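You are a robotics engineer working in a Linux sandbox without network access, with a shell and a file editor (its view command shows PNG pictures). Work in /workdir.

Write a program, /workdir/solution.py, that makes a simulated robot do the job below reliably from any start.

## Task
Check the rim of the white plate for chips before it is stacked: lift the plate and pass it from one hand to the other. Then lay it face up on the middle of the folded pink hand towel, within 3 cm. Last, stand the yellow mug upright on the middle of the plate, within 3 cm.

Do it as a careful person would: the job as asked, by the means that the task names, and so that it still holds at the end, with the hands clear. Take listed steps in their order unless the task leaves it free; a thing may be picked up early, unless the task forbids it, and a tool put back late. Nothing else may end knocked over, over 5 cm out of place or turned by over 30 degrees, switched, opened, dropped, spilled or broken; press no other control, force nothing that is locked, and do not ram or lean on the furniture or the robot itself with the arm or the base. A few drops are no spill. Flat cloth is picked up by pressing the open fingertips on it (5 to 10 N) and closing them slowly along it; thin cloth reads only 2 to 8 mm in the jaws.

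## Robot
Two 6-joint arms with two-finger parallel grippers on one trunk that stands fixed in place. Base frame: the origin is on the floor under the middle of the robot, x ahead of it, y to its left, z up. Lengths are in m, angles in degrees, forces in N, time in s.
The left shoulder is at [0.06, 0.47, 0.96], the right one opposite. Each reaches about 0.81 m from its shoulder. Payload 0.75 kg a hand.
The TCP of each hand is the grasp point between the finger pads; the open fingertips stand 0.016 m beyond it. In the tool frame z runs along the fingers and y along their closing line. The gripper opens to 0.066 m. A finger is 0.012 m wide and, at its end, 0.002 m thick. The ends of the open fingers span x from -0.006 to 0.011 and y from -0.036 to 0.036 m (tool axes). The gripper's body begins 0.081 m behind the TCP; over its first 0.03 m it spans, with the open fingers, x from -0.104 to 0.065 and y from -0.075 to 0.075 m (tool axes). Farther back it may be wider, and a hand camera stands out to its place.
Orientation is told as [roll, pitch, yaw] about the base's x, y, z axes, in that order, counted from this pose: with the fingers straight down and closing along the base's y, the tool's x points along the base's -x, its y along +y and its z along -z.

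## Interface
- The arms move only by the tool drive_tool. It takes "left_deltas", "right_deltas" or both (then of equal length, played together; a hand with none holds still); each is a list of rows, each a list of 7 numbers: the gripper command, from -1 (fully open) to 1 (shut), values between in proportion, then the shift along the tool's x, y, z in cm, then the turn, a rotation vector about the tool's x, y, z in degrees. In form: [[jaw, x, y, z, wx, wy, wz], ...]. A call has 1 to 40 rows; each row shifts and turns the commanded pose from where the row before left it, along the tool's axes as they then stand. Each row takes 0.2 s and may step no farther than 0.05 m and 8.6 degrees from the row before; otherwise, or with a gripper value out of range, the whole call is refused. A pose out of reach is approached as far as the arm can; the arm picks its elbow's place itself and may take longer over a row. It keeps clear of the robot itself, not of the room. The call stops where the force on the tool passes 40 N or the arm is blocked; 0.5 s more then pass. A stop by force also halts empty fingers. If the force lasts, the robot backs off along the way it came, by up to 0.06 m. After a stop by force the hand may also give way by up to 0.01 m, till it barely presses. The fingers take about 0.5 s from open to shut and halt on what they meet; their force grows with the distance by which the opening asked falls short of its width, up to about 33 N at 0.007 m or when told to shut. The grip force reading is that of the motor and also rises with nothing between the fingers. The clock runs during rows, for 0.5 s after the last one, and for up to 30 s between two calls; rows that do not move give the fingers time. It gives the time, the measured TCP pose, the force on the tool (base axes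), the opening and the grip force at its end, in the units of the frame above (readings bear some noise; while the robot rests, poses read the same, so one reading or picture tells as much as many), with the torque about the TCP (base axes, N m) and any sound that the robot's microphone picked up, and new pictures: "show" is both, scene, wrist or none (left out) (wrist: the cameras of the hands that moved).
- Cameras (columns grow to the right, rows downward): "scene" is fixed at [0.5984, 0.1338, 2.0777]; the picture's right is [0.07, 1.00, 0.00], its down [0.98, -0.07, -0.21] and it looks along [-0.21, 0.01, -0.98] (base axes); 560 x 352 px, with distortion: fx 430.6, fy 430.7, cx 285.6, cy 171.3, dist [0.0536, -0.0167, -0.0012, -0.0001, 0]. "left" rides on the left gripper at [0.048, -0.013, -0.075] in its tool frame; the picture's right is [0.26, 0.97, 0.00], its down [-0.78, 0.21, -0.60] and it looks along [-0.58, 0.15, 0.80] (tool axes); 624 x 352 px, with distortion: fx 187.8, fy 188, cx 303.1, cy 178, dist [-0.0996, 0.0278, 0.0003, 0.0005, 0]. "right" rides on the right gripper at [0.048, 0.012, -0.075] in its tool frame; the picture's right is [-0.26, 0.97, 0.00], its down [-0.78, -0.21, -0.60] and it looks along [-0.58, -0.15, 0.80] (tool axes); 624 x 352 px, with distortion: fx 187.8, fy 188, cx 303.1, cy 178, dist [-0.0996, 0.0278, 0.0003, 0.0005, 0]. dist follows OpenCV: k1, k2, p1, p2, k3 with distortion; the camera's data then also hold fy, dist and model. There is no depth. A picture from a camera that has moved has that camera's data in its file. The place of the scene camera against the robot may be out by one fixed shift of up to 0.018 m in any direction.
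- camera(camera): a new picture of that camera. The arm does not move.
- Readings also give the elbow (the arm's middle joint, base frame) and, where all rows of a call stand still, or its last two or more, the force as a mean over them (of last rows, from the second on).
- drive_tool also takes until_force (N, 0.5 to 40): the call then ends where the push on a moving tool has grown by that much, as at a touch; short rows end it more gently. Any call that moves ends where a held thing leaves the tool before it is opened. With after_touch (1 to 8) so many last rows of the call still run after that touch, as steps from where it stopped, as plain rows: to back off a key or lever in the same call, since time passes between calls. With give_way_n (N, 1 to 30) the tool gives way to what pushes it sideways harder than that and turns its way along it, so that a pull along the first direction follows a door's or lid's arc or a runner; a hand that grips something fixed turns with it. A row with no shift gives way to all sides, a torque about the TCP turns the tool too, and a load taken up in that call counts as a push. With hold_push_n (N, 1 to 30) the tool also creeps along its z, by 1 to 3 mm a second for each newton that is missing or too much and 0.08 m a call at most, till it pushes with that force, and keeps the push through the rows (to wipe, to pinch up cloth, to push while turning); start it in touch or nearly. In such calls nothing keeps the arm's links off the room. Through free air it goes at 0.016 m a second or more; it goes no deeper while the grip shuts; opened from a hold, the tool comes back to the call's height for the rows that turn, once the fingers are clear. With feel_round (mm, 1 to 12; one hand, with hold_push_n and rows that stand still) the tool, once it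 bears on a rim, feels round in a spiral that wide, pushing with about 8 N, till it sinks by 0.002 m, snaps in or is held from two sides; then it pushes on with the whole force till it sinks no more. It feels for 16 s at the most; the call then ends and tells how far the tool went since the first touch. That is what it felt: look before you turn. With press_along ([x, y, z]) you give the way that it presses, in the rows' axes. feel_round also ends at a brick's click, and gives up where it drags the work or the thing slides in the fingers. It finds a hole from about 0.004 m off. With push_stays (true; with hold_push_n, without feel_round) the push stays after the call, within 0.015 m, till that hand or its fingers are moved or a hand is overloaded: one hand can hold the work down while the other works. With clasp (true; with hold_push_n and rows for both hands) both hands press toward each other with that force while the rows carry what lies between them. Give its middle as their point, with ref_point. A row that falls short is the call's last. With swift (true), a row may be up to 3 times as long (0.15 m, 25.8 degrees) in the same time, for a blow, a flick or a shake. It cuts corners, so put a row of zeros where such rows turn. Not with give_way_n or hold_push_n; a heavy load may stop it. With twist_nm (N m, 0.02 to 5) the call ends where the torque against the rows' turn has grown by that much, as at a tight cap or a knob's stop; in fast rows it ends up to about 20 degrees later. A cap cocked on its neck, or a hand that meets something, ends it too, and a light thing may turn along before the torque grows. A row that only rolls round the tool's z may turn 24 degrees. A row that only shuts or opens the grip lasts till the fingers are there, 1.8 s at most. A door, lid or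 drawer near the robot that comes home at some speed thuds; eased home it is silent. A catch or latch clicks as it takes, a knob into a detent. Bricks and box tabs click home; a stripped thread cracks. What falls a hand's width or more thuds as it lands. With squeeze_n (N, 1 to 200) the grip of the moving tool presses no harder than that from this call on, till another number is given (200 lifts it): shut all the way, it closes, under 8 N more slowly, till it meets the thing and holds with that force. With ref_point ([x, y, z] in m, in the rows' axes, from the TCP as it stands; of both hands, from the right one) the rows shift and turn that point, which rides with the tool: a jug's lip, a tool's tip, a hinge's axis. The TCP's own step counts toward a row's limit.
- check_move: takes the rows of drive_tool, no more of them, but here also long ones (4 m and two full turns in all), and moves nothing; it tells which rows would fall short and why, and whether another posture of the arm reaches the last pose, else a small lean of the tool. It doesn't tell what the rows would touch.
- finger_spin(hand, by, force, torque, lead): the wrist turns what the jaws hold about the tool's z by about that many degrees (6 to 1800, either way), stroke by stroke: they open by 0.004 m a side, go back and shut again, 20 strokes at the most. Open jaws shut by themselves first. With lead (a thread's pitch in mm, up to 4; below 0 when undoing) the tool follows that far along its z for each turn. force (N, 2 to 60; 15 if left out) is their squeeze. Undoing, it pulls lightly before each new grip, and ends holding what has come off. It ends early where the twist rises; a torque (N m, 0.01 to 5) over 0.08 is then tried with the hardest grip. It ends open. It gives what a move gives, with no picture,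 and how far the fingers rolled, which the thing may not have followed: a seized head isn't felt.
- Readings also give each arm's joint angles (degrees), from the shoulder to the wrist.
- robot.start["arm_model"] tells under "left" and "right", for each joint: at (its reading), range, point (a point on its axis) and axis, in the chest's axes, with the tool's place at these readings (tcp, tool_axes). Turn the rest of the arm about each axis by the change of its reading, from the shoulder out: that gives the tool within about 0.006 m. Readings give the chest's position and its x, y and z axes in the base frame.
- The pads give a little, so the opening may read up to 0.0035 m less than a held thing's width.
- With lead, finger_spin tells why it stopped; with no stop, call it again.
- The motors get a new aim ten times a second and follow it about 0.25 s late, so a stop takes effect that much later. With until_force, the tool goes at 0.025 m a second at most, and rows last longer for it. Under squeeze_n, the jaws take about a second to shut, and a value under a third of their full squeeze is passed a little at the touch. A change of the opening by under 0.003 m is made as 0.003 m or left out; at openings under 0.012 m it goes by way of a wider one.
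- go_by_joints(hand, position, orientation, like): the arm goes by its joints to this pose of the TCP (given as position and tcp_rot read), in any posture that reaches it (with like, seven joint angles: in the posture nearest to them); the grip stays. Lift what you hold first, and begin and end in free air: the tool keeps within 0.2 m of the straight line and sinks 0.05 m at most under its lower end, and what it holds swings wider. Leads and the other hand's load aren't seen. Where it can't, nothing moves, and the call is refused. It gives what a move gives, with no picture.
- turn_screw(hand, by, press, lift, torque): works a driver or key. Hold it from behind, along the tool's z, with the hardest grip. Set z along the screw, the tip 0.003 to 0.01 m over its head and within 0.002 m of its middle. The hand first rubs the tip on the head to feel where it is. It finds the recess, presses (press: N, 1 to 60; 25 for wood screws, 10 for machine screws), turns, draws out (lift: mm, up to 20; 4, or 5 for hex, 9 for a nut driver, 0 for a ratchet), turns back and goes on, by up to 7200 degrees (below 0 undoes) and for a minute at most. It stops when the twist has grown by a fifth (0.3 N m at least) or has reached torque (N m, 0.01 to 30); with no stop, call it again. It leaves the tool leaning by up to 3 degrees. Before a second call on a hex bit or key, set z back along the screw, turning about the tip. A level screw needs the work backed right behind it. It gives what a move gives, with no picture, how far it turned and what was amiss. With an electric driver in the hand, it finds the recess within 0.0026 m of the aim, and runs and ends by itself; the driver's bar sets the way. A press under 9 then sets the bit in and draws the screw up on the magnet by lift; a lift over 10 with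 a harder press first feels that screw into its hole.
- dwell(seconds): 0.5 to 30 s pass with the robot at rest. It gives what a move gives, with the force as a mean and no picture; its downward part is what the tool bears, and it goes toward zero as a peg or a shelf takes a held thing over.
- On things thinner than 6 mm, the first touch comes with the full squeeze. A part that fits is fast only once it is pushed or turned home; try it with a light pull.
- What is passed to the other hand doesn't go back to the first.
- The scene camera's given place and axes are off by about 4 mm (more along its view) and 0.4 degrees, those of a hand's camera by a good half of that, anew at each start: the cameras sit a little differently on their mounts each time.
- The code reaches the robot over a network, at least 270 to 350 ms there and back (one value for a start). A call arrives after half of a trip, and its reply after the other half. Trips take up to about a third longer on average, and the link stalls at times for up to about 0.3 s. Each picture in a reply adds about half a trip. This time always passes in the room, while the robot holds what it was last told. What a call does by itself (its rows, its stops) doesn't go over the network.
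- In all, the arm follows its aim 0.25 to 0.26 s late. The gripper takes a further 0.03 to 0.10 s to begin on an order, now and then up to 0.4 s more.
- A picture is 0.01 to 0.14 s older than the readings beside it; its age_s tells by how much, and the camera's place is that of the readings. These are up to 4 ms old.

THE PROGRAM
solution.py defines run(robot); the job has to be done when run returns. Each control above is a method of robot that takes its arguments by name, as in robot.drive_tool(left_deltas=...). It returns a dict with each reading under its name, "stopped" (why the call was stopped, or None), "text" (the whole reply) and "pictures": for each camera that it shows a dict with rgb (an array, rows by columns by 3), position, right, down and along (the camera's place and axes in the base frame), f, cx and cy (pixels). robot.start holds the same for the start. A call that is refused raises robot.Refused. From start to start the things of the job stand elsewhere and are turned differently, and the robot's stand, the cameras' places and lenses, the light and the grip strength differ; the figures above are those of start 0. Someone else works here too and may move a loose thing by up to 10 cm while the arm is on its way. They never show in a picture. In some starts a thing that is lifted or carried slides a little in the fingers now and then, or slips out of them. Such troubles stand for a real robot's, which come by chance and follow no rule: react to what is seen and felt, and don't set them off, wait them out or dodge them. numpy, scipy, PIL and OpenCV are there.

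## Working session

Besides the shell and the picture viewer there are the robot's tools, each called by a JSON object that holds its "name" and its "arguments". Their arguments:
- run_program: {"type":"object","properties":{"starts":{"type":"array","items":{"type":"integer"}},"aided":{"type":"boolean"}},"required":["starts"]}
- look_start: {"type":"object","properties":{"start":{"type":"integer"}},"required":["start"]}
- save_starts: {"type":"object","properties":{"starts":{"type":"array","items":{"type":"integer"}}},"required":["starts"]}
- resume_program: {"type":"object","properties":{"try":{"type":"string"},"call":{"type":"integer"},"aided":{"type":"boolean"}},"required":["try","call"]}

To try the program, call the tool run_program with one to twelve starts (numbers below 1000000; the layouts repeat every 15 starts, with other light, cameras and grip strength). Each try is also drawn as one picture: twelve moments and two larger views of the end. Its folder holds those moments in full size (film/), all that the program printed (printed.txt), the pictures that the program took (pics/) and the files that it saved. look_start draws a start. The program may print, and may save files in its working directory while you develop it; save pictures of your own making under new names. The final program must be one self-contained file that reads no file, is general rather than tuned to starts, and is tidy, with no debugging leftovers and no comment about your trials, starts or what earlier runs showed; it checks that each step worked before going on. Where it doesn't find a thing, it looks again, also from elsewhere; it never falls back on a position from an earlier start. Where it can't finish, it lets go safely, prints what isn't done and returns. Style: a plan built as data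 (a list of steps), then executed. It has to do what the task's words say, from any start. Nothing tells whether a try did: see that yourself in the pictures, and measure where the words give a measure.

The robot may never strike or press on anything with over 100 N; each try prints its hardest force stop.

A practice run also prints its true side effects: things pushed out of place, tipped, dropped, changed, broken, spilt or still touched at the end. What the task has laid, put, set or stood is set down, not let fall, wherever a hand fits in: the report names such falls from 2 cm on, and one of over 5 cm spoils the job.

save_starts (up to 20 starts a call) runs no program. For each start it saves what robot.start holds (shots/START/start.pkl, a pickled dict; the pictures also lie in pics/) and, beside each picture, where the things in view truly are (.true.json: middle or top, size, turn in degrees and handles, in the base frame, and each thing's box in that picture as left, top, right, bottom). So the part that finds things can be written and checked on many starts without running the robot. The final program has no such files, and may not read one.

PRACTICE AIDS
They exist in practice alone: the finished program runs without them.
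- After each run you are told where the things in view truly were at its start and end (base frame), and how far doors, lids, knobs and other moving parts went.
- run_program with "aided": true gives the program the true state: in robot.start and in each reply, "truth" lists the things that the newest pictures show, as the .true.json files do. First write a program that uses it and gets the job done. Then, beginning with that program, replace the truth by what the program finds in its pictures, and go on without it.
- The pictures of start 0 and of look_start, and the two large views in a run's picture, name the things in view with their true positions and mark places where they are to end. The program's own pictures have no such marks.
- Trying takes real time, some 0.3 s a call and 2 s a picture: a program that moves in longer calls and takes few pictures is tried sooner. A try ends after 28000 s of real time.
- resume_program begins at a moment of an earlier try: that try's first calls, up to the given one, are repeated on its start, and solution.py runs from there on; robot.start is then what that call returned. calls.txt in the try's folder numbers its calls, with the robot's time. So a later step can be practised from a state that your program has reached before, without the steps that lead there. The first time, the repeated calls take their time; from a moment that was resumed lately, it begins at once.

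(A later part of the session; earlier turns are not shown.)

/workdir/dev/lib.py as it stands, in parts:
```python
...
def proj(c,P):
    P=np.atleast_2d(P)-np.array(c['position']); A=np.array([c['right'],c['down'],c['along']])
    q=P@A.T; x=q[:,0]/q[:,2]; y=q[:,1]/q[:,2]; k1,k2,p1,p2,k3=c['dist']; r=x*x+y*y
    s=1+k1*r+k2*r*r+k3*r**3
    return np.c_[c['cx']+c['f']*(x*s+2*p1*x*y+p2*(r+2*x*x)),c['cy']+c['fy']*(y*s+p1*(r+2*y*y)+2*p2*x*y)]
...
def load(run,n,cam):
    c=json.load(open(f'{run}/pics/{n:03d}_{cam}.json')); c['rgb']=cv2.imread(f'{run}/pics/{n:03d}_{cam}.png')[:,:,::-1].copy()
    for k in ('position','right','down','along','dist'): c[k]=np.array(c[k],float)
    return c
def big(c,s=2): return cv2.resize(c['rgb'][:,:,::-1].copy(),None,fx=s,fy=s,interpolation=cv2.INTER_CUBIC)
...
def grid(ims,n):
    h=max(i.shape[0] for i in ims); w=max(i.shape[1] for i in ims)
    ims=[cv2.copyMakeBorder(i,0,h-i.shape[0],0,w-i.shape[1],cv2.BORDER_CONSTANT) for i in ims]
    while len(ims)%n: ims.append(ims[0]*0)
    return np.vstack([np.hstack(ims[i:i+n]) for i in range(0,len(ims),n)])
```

View /tmp/a.png

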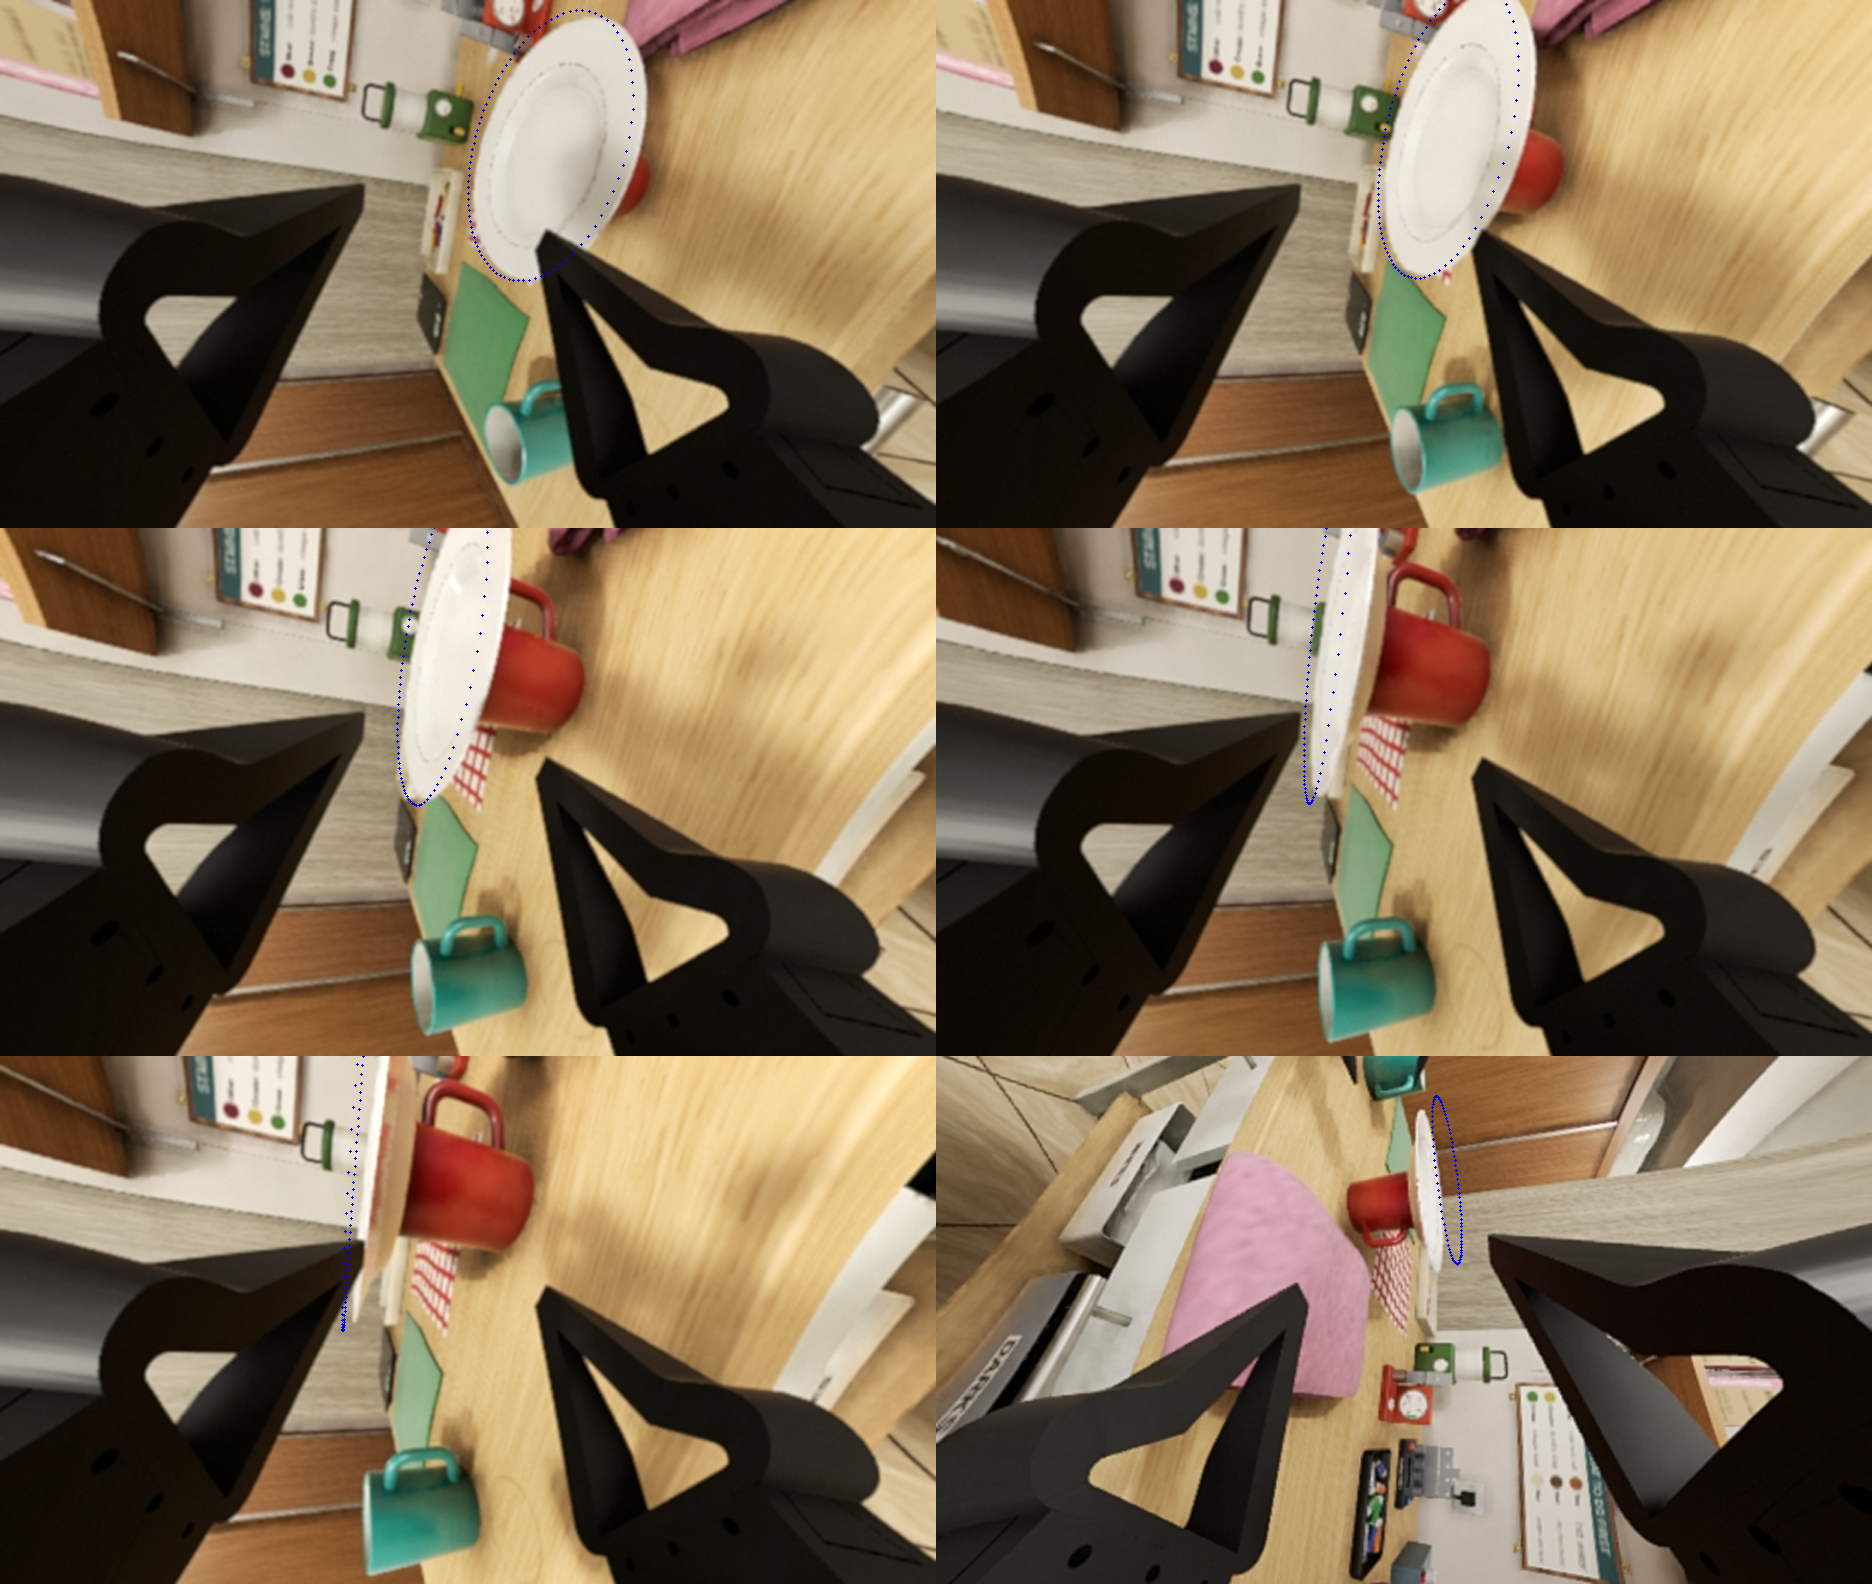

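View /tmp/b.png

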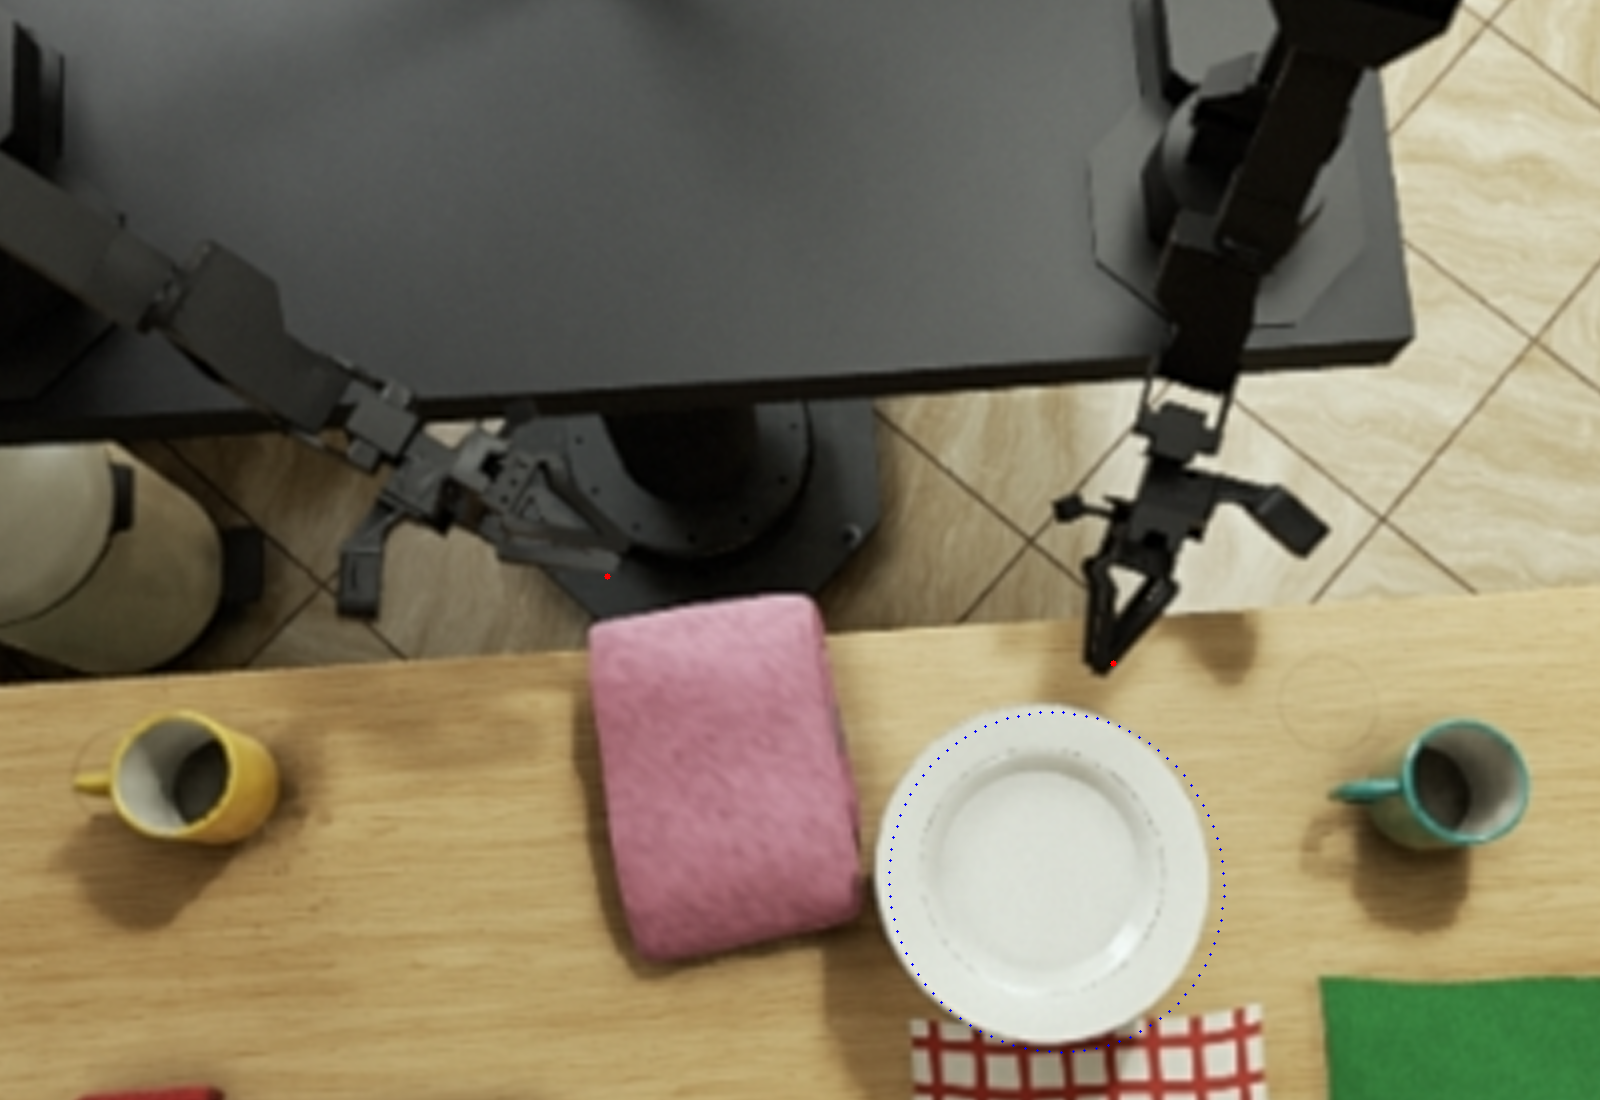

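```bash
cd /workdir/dev; python3 -c "
from lib import *
# rectified side view onto the vertical plane through the plate's middle
ims=[]
for n in (22,21):
    c=load('../runs/002_start0',n,'left')
    C=np.array([.56,.27,.96]); d=C-c['position']; d[2]=0; print(np.linalg.norm(d),c['position']); d/=np.linalg.norm(d); s=np.cross(d,[0,0,1])
    u,v=np.meshgrid(np.arange(-.15,.15,.0002),np.arange(.04,-.04,-.0002))
    P=C+u.reshape(-1,1)*s+v.reshape(-1,1)*np.array([0,0,1.])
    uv=proj(c,P).reshape(*u.shape,2).astype(np.float32)
    im=cv2.remap(c['rgb'][:,:,::-1].copy(),uv[...,0],uv[...,1],cv2.INTER_CUBIC)
    im[::50,::5]=(255,0,0); im[::5,::50]=(255,0,0)
    ims.append(im)
cv2.imwrite('/tmp/a.png',grid(ims,1))
"
```

```text
0.22516422895300225 [0.3377 0.3058 0.9757]
0.22522817319331973 [0.3377 0.3062 0.9957]
```

View /tmp/a.png

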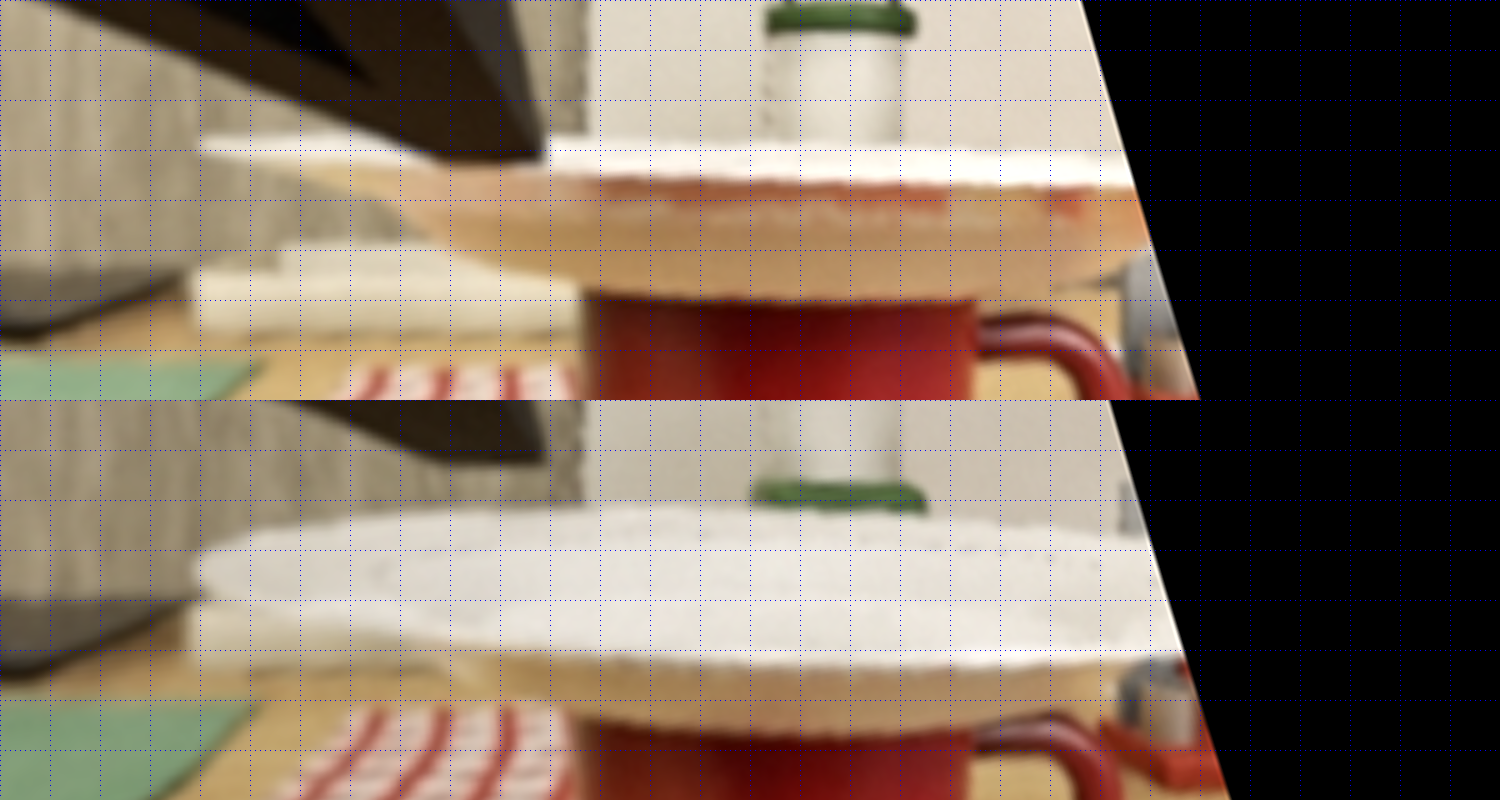

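```bash
cd /workdir; cat > solution.py <<'EOF'
import numpy as np, pickle
from scipy.spatial.transform import Rotation as Rot
R0=np.diag([-1.,1,-1])
SH={'left':np.array([.06,.47,.96]),'right':np.array([.06,-.47,.96])}
UP=np.array([0,0,1.])
def rpy2R(r): return Rot.from_euler('xyz',r,degrees=True).as_matrix()@R0
def R2rpy(R): return Rot.from_matrix(R@R0).as_euler('xyz',degrees=True)
def rz(a): return Rot.from_euler('z',a,degrees=True).as_matrix()
def att(head,dip,roll): return rz(head)@Rot.from_euler('y',dip-90,degrees=True).as_matrix()@R0@rz(roll)
def dirn(h): return rz(h)[:,0]
LOG=[]
class Arm:
    def __init__(s,robot,name):
        s.robot,s.name,s.jaw=robot,name,-1; s.take(robot.start,'start'); s.cp,s.cR=s.p,s.R
    def take(s,r,tag):
        n=s.name; s.r=r; s.p=np.array(r[n+'_position']); s.R=rpy2R(r[n+'_tcp_rot'])
        LOG.append((tag,n,r))
        tr=[(t['name'][:5],t['centre'],t.get('tilt')) for t in r.get('truth',[]) if t['name'] in('plate','folded hand towel') or (t['name']=='mug' and t['centre'][1]<0.16)] if r['pictures'] else ''
        print(tag,n[0],r['t'],r[n+'_position'],r[n+'_tcp_rot'],'F',r[n+'_force'],'g',r[n+'_finger_gap'],r[n+'_gripper_force'],'q',np.round(r[n+'_joint angles'][4:]).tolist(),r['stopped'] or '',tr)
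    def head(s,p): d=p-SH[s.name]; return np.degrees(np.arctan2(d[1],d[0]))
    def jump(s,tag,p,R,roll):
        sg=-1 if s.name=='left' else 1
        s.take(s.robot.go_by_joints(hand=s.name,position=list(map(float,p)),orientation=R2rpy(R).tolist(),like=[sg*s.head(p),-10,0,120,0,0,roll]),tag); s.cp,s.cR=p,R
    def move(s,tag,p=None,R=None,jaw=None,step=.02,wait=0,**kw):
        p=s.cp if p is None else p; R=s.cR if R is None else R
        if jaw is not None: s.jaw=jaw
        h0,h1=s.head(s.cp),s.head(p); sh=SH[s.name]
        a,b=rz(-h0)@(s.cp-sh),rz(-h1)@(p-sh); A=rz(-h0)@s.cR; w=Rot.from_matrix(A.T@rz(-h1)@R).as_rotvec()
        n=int(max(1,np.ceil(np.linalg.norm(p-s.cp)/step),np.ceil((np.degrees(np.linalg.norm(w))+abs(h1-h0))/6)))
        rows=[]
        for i in range(1,n+1):
            t=i/n; Z=rz(h0+t*(h1-h0)); q=sh+Z@(a+t*(b-a)); Q=Z@A@Rot.from_rotvec(t*w).as_matrix()
            rows.append([s.jaw,*(100*s.cR.T@(q-s.cp)),*Rot.from_matrix(s.cR.T@Q).as_rotvec(degrees=True)]); s.cp,s.cR=q,Q
        rows+=[[s.jaw,0,0,0,0,0,0]]*wait
        s.take(s.robot.drive_tool(**{s.name+'_deltas':np.array(rows).tolist()},**kw),tag)
        if s.r['stopped']: s.cp=s.p
    def settle(s,tag,p,R,**kw):
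        s.move(tag,p,R,**kw)
        for i in range(2):
            if np.linalg.norm(p-s.p)>.002: s.move(tag+'+',s.cp+p-s.p)
def thing(r,name,f=lambda t:True): return [t for t in r['truth'] if t['name']==name and f(t)][0]
def run(robot):
    try: go(robot)
    finally: pickle.dump(LOG,open('log.pkl','wb'))
def go(robot):
    L,Rr=Arm(robot,'left'),Arm(robot,'right')
    DIP=13
    c=np.array(thing(robot.start,'plate')['centre'])+[0,0,.012]
    h=L.head(c); R=att(h,DIP,-90); assert R[2,1]<0
    L.jump('view',c-dirn(h)*.16+UP*.13,R,90)
    L.move('view',c-dirn(h)*.16+UP*.09,R,show='both')
    c=np.array(thing(L.r,'plate')['centre'])+[0,0,.012]; h=L.head(c); R=att(h,DIP,-90)
    g=c-dirn(h)*.094-UP*.004
    L.move('pre',g-R[:,2]*.05,R,show='both')
    L.settle('at',g,R,step=.01)
    L.move('at',show='both')
    L.move('close',jaw=1,wait=2,show='both')
    L.move('lift',L.cp+UP*.04,step=.008,show='both')
    L.move('lift',L.cp+UP*.04,step=.01)
    H=np.array([.44,0,1.05]); h=L.head(H)
    hr=Rr.head(H); R=att(hr,DIP,90)
    Rr.jump('view',H-dirn(hr)*.2+UP*.12,R,90)
    L.settle('carry',H-dirn(h)*.094,att(h,DIP,-90))
    Rr.move('view',H-dirn(hr)*.16+UP*.09,R,show='both')
    c=np.array(thing(Rr.r,'plate')['centre'])+[0,0,.012]; hr=Rr.head(c); R=att(hr,DIP,90)
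    g=c-dirn(hr)*.094-UP*.004
    Rr.move('pre',g-R[:,2]*.05,R,show='both')
    Rr.settle('at',g,R,step=.01)
    Rr.move('at',show='both')
    Rr.move('close',jaw=1,wait=2,show='both')
    L.move('open',jaw=-1,wait=1,show='both')
    L.move('back',L.cp-L.cR[:,2]*.08)
    L.move('back',L.cp+UP*.08,show='both')
    T=np.array(thing(L.r,'folded hand towel')['centre']); T[2]=.915+.02
    h=Rr.head(T); R=att(h,DIP,90); g=T-dirn(h)*.094
    Rr.move('over',g+UP*.11,R)
    Rr.move('over',g+UP*.03,R,show='both')
    for i in range(7):
        Rr.move('down',Rr.cp-UP*.006,step=.003,show='scene')
    Rr.move('open',jaw=.5,wait=1,show='both')
    Rr.move('back',Rr.cp-Rr.cR[:,2]*.05+UP*.012,step=.005,show='both')
    Rr.move('up',Rr.cp-dirn(h)*.02+UP*.1,show='both')
    Rr.move('up',Rr.cp+UP*.08)
    m=thing(robot.camera(camera='scene'),'mug',lambda t:t['centre'][1]<0.1)
    c=np.array(m['centre']); d=np.array(m['handles'][0])-c; d[2]=0; c=c-d/np.linalg.norm(d)*.0195; c[2]=.955
    dip=50
    def mg(c):
        h=Rr.head(c)
        for i in range(3):
            g=c+dirn(h+90)*.033+dirn(h)*.008-UP*.014; h=Rr.head(g)
        return g,att(h,dip,0)
    g,R=mg(c)
    Rr.jump('mview',g+UP*.13-R[:,2]*.03,R,0)
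    Rr.move('mview',g+UP*.07-R[:,2]*.03,R,show='both')
    Rr.move('mpre',g+UP*.045,R,jaw=-.3,show='both')
    Rr.settle('mat',g,R,step=.01)
    Rr.move('mclose',jaw=1,wait=2,show='both')
    Rr.move('mlift',Rr.cp+UP*.12,step=.01,show='both')
    c=np.array(thing(Rr.r,'plate')['centre']); c[2]=.92+.095
    g,R=mg(c)
    Rr.move('mover',g+UP*.07,R,show='both')
    Rr.move('mdown',g-UP*.03,R,step=.005,until_force=12,show='both')
    Rr.move('mopen',jaw=-.1,wait=1,show='both')
    Rr.move('mup',Rr.cp+UP*.07,step=.01,show='both')
    Rr.move('mup',Rr.cp-Rr.cR[:,2]*.1,show='both')
EOF
```

```text
(no output)
```

{"name": "run_program", "arguments": {"starts": [0], "aided": true}}

```text
start 0: the program ran to its end; ended at 97 s after 47 calls; force stops 0; side effects: mug was let fall 2 cm into its place; picture: runs/003_start0/film.png
truly, at the start (base frame, m): plate middle [0.56, 0.27, 0.967], turned -90.0 degrees; folded hand towel middle [0.476, 0.07, 0.888], turned -174.0 degrees; mug middle [0.462, -0.3, 0.908], turned -90.0 degrees; mug middle [0.52, 0.531, 0.908], turned -90.0 degrees
truly, at the end (base frame, m): plate middle [0.469, 0.072, 0.917], turned -112.0 degrees; folded hand towel middle [0.477, 0.071, 0.883], turned -174.0 degrees; mug middle [0.51, 0.071, 0.958], turned -42.0 degrees; mug middle [0.56, 0.251, 0.908], turned -90.0 degrees; rechargeable battery middle [0.713, -0.106, 0.871], turned 17.0 degrees; battery tester contact arm middle [0.798, 0.065, 0.956], turned to 95.0 degrees (shut 0.0, open 95.0); battery tester test button middle [0.768, 0.01, 0.877], slid to -0.0 (shut 0.0, open 0.002); middle bench drawer middle [0.572, -0.032, 0.722], slid to 0.0 (shut 0.0, open 0.328); rechargeable battery middle [0.752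, -0.096, 0.871], turned 62.0 degrees; rechargeable battery middle [0.726, -0.148, 0.871], turned -76.0 degrees; battery tester middle [0.783, 0.03, 0.902], turned -90.0 degrees
truly, parts that move: left bench drawer slides from 0 (shut) to 328 (open) mm: 0 at the start, 0 to 0 on the way, 0 at the end; battery tester contact arm turns from 0 (shut) to 95 (open) degrees: 95 at the start, 95 to 95 on the way, 95 at the end; battery tester test button slides from 0 (shut) to 2 (open) mm: -0 at the start, -0 to -0 on the way, -0 at the end; middle bench drawer slides from 0 (shut) to 328 (open) mm: 0 at the start, 0 to 0 on the way, 0 at the end
.3, 0.908], 0)]
up r 69.9 [0.3769, -0.057, 1.1019] [74.1, 0.2, -37.2] F [1.2, 0.2, -10.0] g 0.0168 0.1 q [-7.0, -5.0, 97.0]  
mview r 72.8 [0.4353, -0.2542, 1.0741] [0.2, -37.4, 29.8] F [0.9, 1.4, -9.1] g 0.0168 0.1 q [0.0, 46.0, -0.0]  
mview r 74.5 [0.4342, -0.257, 1.0349] [-0.1, -39.7, 29.8] F [1.8, 0.5, 7.6] g 0.0168 0.0 q [-0.0, 36.0, -0.0]  [('plate', [0.469, 0.072, 0.921], 0), ('folde', [0.477, 0.071, 0.885], 0), ('mug', [0.462, -0.3, 0.908], 0)]
mpre r 76.3 [0.4527, -0.2472, 0.9866] [-0.1, -39.4, 29.8] F [1.4, 2.6, 7.2] g 0.0427 0.1 q [0.0, 27.0, -0.0]  [('plate', [0.469, 0.072, 0.921], 0), ('folde', [0.477, 0.071, 0.885], 0), ('mug', [0.462, -0.3, 0.908], 0)]
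mat r 78.6 [0.4526, -0.248, 0.9414] [0.0, -39.8, 29.6] F [2.3, 2.3, 6.9] g 0.0427 0.1 q [0.0, 18.0, -1.0]  
mclose r 80.3 [0.4527, -0.2486, 0.9406] [0.4, -39.7, 29.3] F [-3.4, -0.8, 5.2] g 0.0082 32.9 q [1.0, 17.0, -1.0]  [('plate', [0.469, 0.072, 0.921], 0), ('folde', [0.477, 0.071, 0.885], 0), ('mug', [0.467, -0.296, 0.91], 3)]
mlift r 83.9 [0.4512, -0.248, 1.0321] [0.4, -36.5, 28.9] F [1.1, -0.8, -13.2] g 0.0048 32.6 q [-0.0, 40.0, 1.0]  [('plate', [0.469, 0.072, 0.921], 0), ('folde', [0.477, 0.071, 0.885], 0), ('mug', [0.479, -0.291, 1.0], 10)]
mover r 88.8 [0.4511, 0.0792, 1.0552] [0.3, -38.5, 54.1] F [-5.4, -9.7, -3.1] g 0.0048 32.9 q [0.0, 73.0, 0.0]  [('plate', [0.469, 0.072, 0.921], 0), ('folde', [0.477, 0.071, 0.885], 0), ('mug', [0.496, 0.059, 1.035], 13)]
mdown r 90.7 [0.4519, 0.0812, 1.0277] [0.3, -36.8, 54.2] F [-11.3, -14.2, -12.5] g 0.0048 33.1 q [0.0, 68.0, 0.0] stopped in row 3 (right hand): the force on the tool changed by as much as was asked; the commanded pose now lies on the row's line, as far along as the tool got [('plate', [0.469, 0.072, 0.921], 0), ('folde', [0.477, 0.071, 0.885], 0), ('mug', [0.495, 0.058, 0.995], 10)]
mopen r 92.7 [0.452, 0.0812, 1.0311] [0.0, -37.1, 54.7] F [-8.0, -9.7, -8.0] g 0.0367 0.1 q [0.0, 69.0, -0.0]  [('plate', [0.469, 0.072, 0.918], 0), ('folde', [0.477, 0.071, 0.883], 0), ('mug', [0.51, 0.071, 0.959], 0)]
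mup r 94.4 [0.4503, 0.0787, 1.0603] [0.0, -38.6, 54.6] F [-6.4, -9.0, -1.5] g 0.0367 0.0 q [0.0, 75.0, -0.0]  [('plate', [0.469, 0.072, 0.917], 0), ('folde', [0.477, 0.071, 0.883], 0), ('mug', [0.51, 0.071, 0.958], 0)]
mup r 96.6 [0.4166, 0.0333, 1.1186] [0.0, -37.4, 54.7] F [19.7, 26.8, 11.1] g 0.0367 0.1 q [0.0, 72.0, -0.0]  [('plate', [0.469, 0.072, 0.917], 0), ('folde', [0.477, 0.071, 0.883], 0), ('mug', [0.51, 0.071, 0.958], 0)]
```

```bash
cd /workdir; head -38 runs/003_start0/printed.txt | sed "s/, ('mug'.*//; s/('folde'/(T/; s/('plate'/(P/" | cut -c1-230
```

```text
start l 0.0 [0.2263, 0.6821, 1.147] [-1.2, 1.1, 0.1] F [0.0, -1.0, -0.4] g 0.066 0.1 q [-0.0, 107.0, -52.0]  [(P, [0.56, 0.27, 0.967], 0), (T, [0.476, 0.07, 0.888], 0)
start r 0.0 [0.2791, -0.0803, 1.1548] [-0.7, 0.3, 0.0] F [-0.3, -1.6, -2.3] g 0.066 0.1 q [0.0, 123.0, 61.0]  [(P, [0.56, 0.27, 0.967], 0), (T, [0.476, 0.07, 0.888], 0)
view l 3.1 [0.4147, 0.3293, 1.0998] [-75.1, 0.0, 68.5] F [11.8, -4.2, 4.2] g 0.066 0.0 q [4.0, -4.0, 86.0]  
view l 4.6 [0.4119, 0.329, 1.0702] [-76.7, 0.0, 68.5] F [-0.1, -0.3, 8.2] g 0.066 0.1 q [2.0, -14.0, 88.0]  [(P, [0.56, 0.27, 0.967], 0), (T, [0.476, 0.07, 0.888], 0)
pre l 6.9 [0.4282, 0.3211, 0.9881] [-76.7, -0.1, 68.3] F [1.5, -2.8, 10.0] g 0.066 0.0 q [1.0, -37.0, 89.0]  [(P, [0.56, 0.27, 0.967], 0), (T, [0.476, 0.07, 0.888], 0)
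at l 9.3 [0.4685, 0.3053, 0.9696] [-75.9, -0.1, 68.2] F [-12.2, 5.6, 4.0] g 0.066 0.0 q [0.0, -39.0, 90.0]  
at+ l 10.6 [0.4741, 0.3048, 0.9736] [-75.9, 0.0, 68.3] F [-9.9, 2.7, -1.4] g 0.066 0.0 q [0.0, -38.0, 90.0]  
at l 11.8 [0.4745, 0.3047, 0.9738] [-75.8, 0.0, 68.3] F [-9.1, 1.8, -1.2] g 0.066 0.1 q [0.0, -38.0, 90.0]  [(P, [0.56, 0.27, 0.967], 0), (T, [0.476, 0.07, 0.888], 0)
close l 13.9 [0.4745, 0.3049, 0.9725] [-75.4, 0.0, 68.1] F [-8.5, 0.6, 0.7] g 0.0041 33.3 q [-1.0, -37.0, 90.0]  [(P, [0.56, 0.27, 0.967], 1), (T, [0.476, 0.07, 0.888], 0)
lift l 16.4 [0.4746, 0.3051, 0.9931] [-73.1, 0.1, 68.2] F [-0.4, 0.0, -16.9] g 0.0038 33.2 q [-1.0, -28.0, 91.0]  [(P, [0.56, 0.27, 0.986], 2), (T, [0.476, 0.07, 0.888], 0)
lift l 18.6 [0.4765, 0.3046, 1.0302] [-73.1, 0.1, 68.2] F [1.0, -0.5, -17.3] g 0.0038 33.2 q [-1.0, -19.0, 91.0]  
view r 21.9 [0.3162, -0.1507, 1.1588] [75.0, 0.1, -38.9] F [7.9, 10.7, 5.6] g 0.066 0.0 q [-2.0, 6.0, 92.0]  
carry l 25.4 [0.377, 0.077, 1.035] [-74.6, 0.0, 39.3] F [-9.2, 12.7, -3.7] g 0.0038 32.9 q [2.0, -19.0, 88.0]  
carry+ l 26.5 [0.3803, 0.0716, 1.0436] [-74.2, 0.0, 39.1] F [-7.6, 7.6, -9.2] g 0.0038 33.1 q [1.0, -17.0, 89.0]  
carry+ l 27.6 [0.3828, 0.071, 1.0454] [-73.6, -0.1, 39.0] F [-6.0, 5.2, -11.9] g 0.0038 33.2 q [0.0, -15.0, 90.0]  
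view r 29.2 [0.3385, -0.1274, 1.1328] [75.5, 0.1, -39.1] F [-7.6, -9.4, -4.5] g 0.066 0.1 q [-3.0, -1.0, 93.0]  [(P, [0.44, -0.003, 1.038], 2), (T, [0.476, 0.07, 0.888], 0)
pre r 31.4 [0.3496, -0.1145, 1.0581] [76.6, 0.2, -39.0] F [1.0, 1.0, 7.4] g 0.066 0.1 q [-2.0, -19.0, 92.0]  [(P, [0.441, -0.003, 1.039], 2), (T, [0.476, 0.07, 0.888], 0)
at r 33.9 [0.3767, -0.0796, 1.037] [75.5, 0.1, -39.0] F [-9.8, -9.3, 0.8] g 0.066 0.0 q [-0.0, -20.0, 90.0]  
at+ r 35.0 [0.3812, -0.0748, 1.0458] [75.8, 0.2, -39.0] F [-7.5, -10.3, -2.1] g 0.066 0.0 q [-1.0, -19.0, 91.0]  
at r 36.1 [0.3815, -0.0746, 1.0463] [75.8, 0.3, -39.0] F [-7.6, -9.8, -2.3] g 0.066 0.1 q [-1.0, -19.0, 91.0]  [(P, [0.441, -0.004, 1.041], 2), (T, [0.476, 0.07, 0.888], 0)
close r 38.3 [0.3838, -0.0755, 1.0441] [75.5, 1.3, -39.3] F [-6.7, -7.0, -0.5] g 0.0041 32.5 q [-2.0, -19.0, 93.0]  [(P, [0.443, -0.003, 1.045], 1), (T, [0.476, 0.07, 0.888], 0)
open l 40.3 [0.3844, 0.0701, 1.0514] [-74.4, -0.1, 38.8] F [0.4, -1.5, -5.7] g 0.066 0.2 q [-2.0, -15.0, 91.0]  [(P, [0.444, -0.003, 1.046], 3), (T, [0.476, 0.07, 0.888], 0)
back l 42.3 [0.3403, 0.1257, 1.0776] [-75.6, -0.1, 38.7] F [9.1, -11.9, -1.7] g 0.066 0.0 q [-4.0, -13.0, 93.0]  
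back l 44.4 [0.3388, 0.1267, 1.1502] [-74.5, -0.2, 39.1] F [1.3, -1.5, -10.6] g 0.066 0.1 q [0.0, 4.0, 90.0]  [(P, [0.443, -0.002, 1.046], 3), (T, [0.476, 0.07, 0.888], 0)
over r 46.4 [0.4169, -0.0103, 1.025] [74.7, -0.1, -37.7] F [-11.6, -13.6, 0.4] g 0.0036 32.8 q [-1.0, -16.0, 91.0]  
over r 48.2 [0.4191, -0.0068, 0.9548] [75.3, -0.1, -37.6] F [3.2, 3.8, 4.2] g 0.0036 33.0 q [-1.0, -29.0, 90.0]  [(P, [0.475, 0.073, 0.957], 4), (T, [0.476, 0.07, 0.888], 0)
down r 50.1 [0.4191, -0.0064, 0.9496] [75.4, -0.2, -37.6] F [2.2, 2.9, 4.4] g 0.0036 33.2 q [-1.0, -30.0, 90.0]  [(P, [0.475, 0.073, 0.952], 4), (T, [0.476, 0.07, 0.888], 0)
down r 51.8 [0.4186, -0.0075, 0.9435] [75.4, -0.2, -37.6] F [3.2, 3.0, 3.4] g 0.0036 33.0 q [-1.0, -31.0, 90.0]  [(P, [0.474, 0.073, 0.946], 4), (T, [0.476, 0.07, 0.888], 0)
down r 53.4 [0.4181, -0.0076, 0.9376] [75.4, -0.2, -37.6] F [2.8, 2.2, 3.5] g 0.0036 33.1 q [-0.0, -32.0, 90.0]  [(P, [0.474, 0.072, 0.94], 4), (T, [0.476, 0.07, 0.888], 0)
down r 55.1 [0.4177, -0.0076, 0.931] [75.4, -0.2, -37.6] F [2.0, 4.0, 4.1] g 0.0036 32.4 q [-0.0, -33.0, 90.0]  [(P, [0.473, 0.072, 0.934], 4), (T, [0.476, 0.07, 0.888], 0)
down r 56.8 [0.4177, -0.007, 0.9271] [75.7, 0.1, -37.6] F [-2.7, -4.9, 4.4] g 0.0036 32.8 q [-0.0, -34.0, 90.0]  [(P, [0.473, 0.073, 0.931], 4), (T, [0.476, 0.07, 0.888], 0)
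down r 58.5 [0.4181, -0.0068, 0.9259] [76.3, 0.3, -37.7] F [-1.9, -2.9, 7.0] g 0.0036 33.1 q [-0.0, -35.0, 90.0]  [(P, [0.474, 0.073, 0.931], 4), (T, [0.476, 0.07, 0.887], 0)
down r 60.2 [0.4186, -0.0068, 0.9236] [76.7, 0.5, -37.8] F [2.2, 1.3, 6.8] g 0.0036 32.8 q [-0.0, -36.0, 90.0]  [(P, [0.473, 0.074, 0.929], 4), (T, [0.476, 0.07, 0.887], 0)
open r 61.8 [0.4176, -0.0067, 0.9232] [76.9, 0.3, -37.6] F [0.5, 1.2, 3.3] g 0.0166 0.0 q [-0.0, -36.0, 91.0]  [(P, [0.474, 0.075, 0.921], 0), (T, [0.477, 0.071, 0.885], 0)
back r 65.2 [0.3881, -0.0459, 0.9259] [74.5, 0.2, -37.5] F [9.0, 11.8, -8.0] g 0.0168 0.1 q [-1.0, -37.0, 91.0]  [(P, [0.469, 0.072, 0.921], 0), (T, [0.477, 0.071, 0.885], 0)
up r 67.7 [0.3759, -0.0607, 1.0257] [74.1, 0.2, -37.5] F [0.6, -1.5, -10.8] g 0.0168 0.0 q [-1.0, -20.0, 91.0]  [(P, [0.469, 0.072, 0.921], 0), (T, [0.477, 0.071, 0.885], 0)
up r 69.9 [0.3769, -0.057, 1.1019] [74.1, 0.2, -37.2] F [1.2, 0.2, -10.0] g 0.0168 0.1 q [-7.0, -5.0, 97.0]  
mview r 72.8 [0.4353, -0.2542, 1.0741] [0.2, -37.4, 29.8] F [0.9, 1.4, -9.1] g 0.0168 0.1 q [0.0, 46.0, -0.0]  
```

View /workdir/runs/003_start0/film.png

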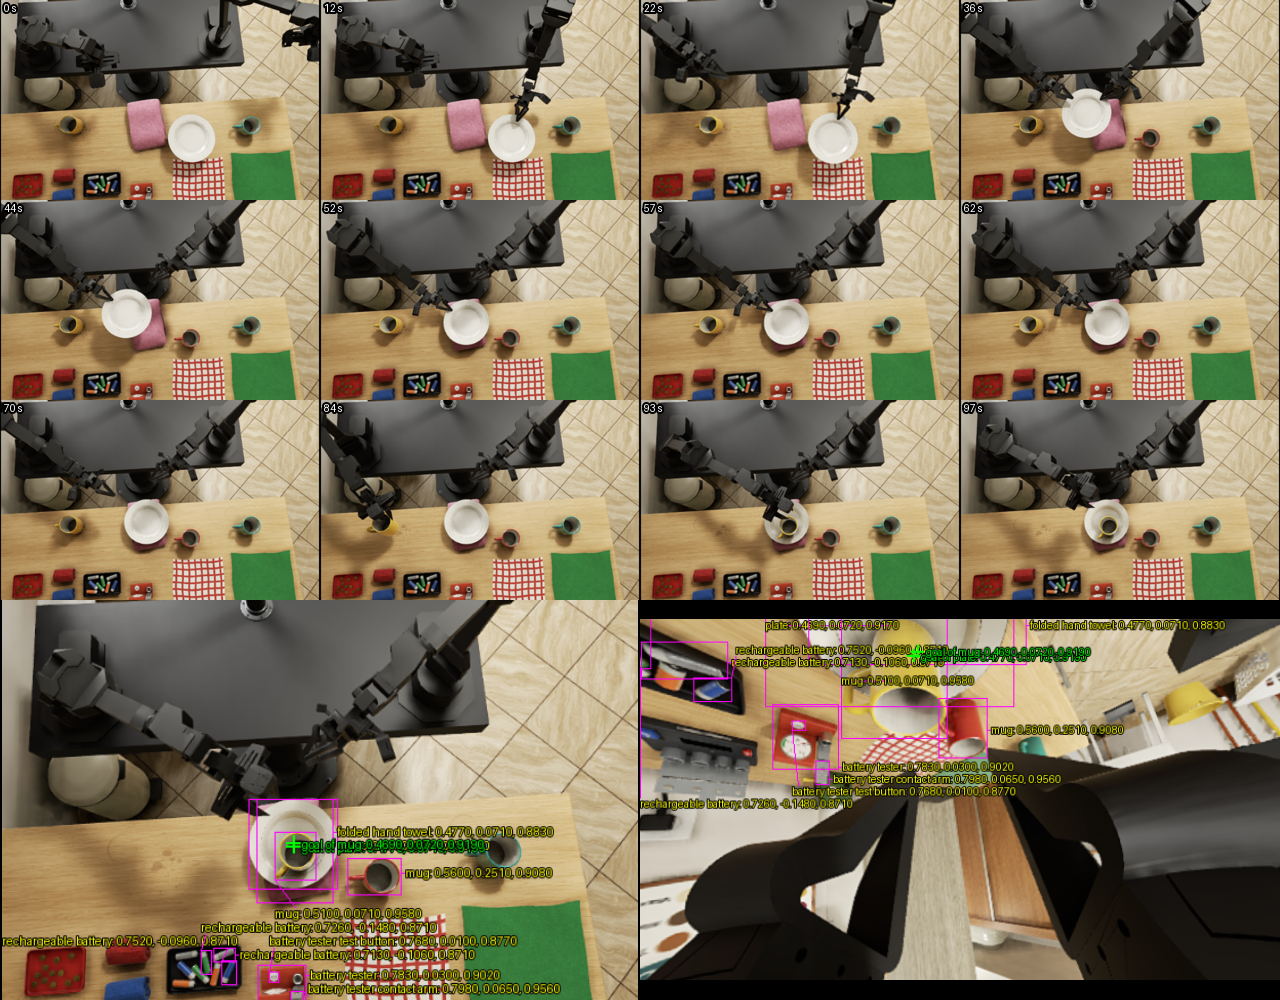

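```bash
cd /workdir/dev; python3 -c "
from lib import *
L=pickle.load(open('../runs/003_start0/log.pkl','rb'))
ims=[]
for tag,n,r in L:
    if n in r['pictures'] and (tag,n) in [('pre','left'),('at','left'),('lift','left'),('view','right'),('pre','right'),('at','right'),('over','right'),('open','right'),('back','right'),('mview','right'),('mpre','right'),('mclose','right'),('mlift','right'),('mover','right'),('mopen','right')]:
        im=big(r['pictures'][n],1); cv2.putText(im,tag+n,(5,340),0,.7,(0,255,255),2); ims.append(im)
cv2.imwrite('/tmp/a.png',grid(ims,3))
"
```

```text
(no output)
```

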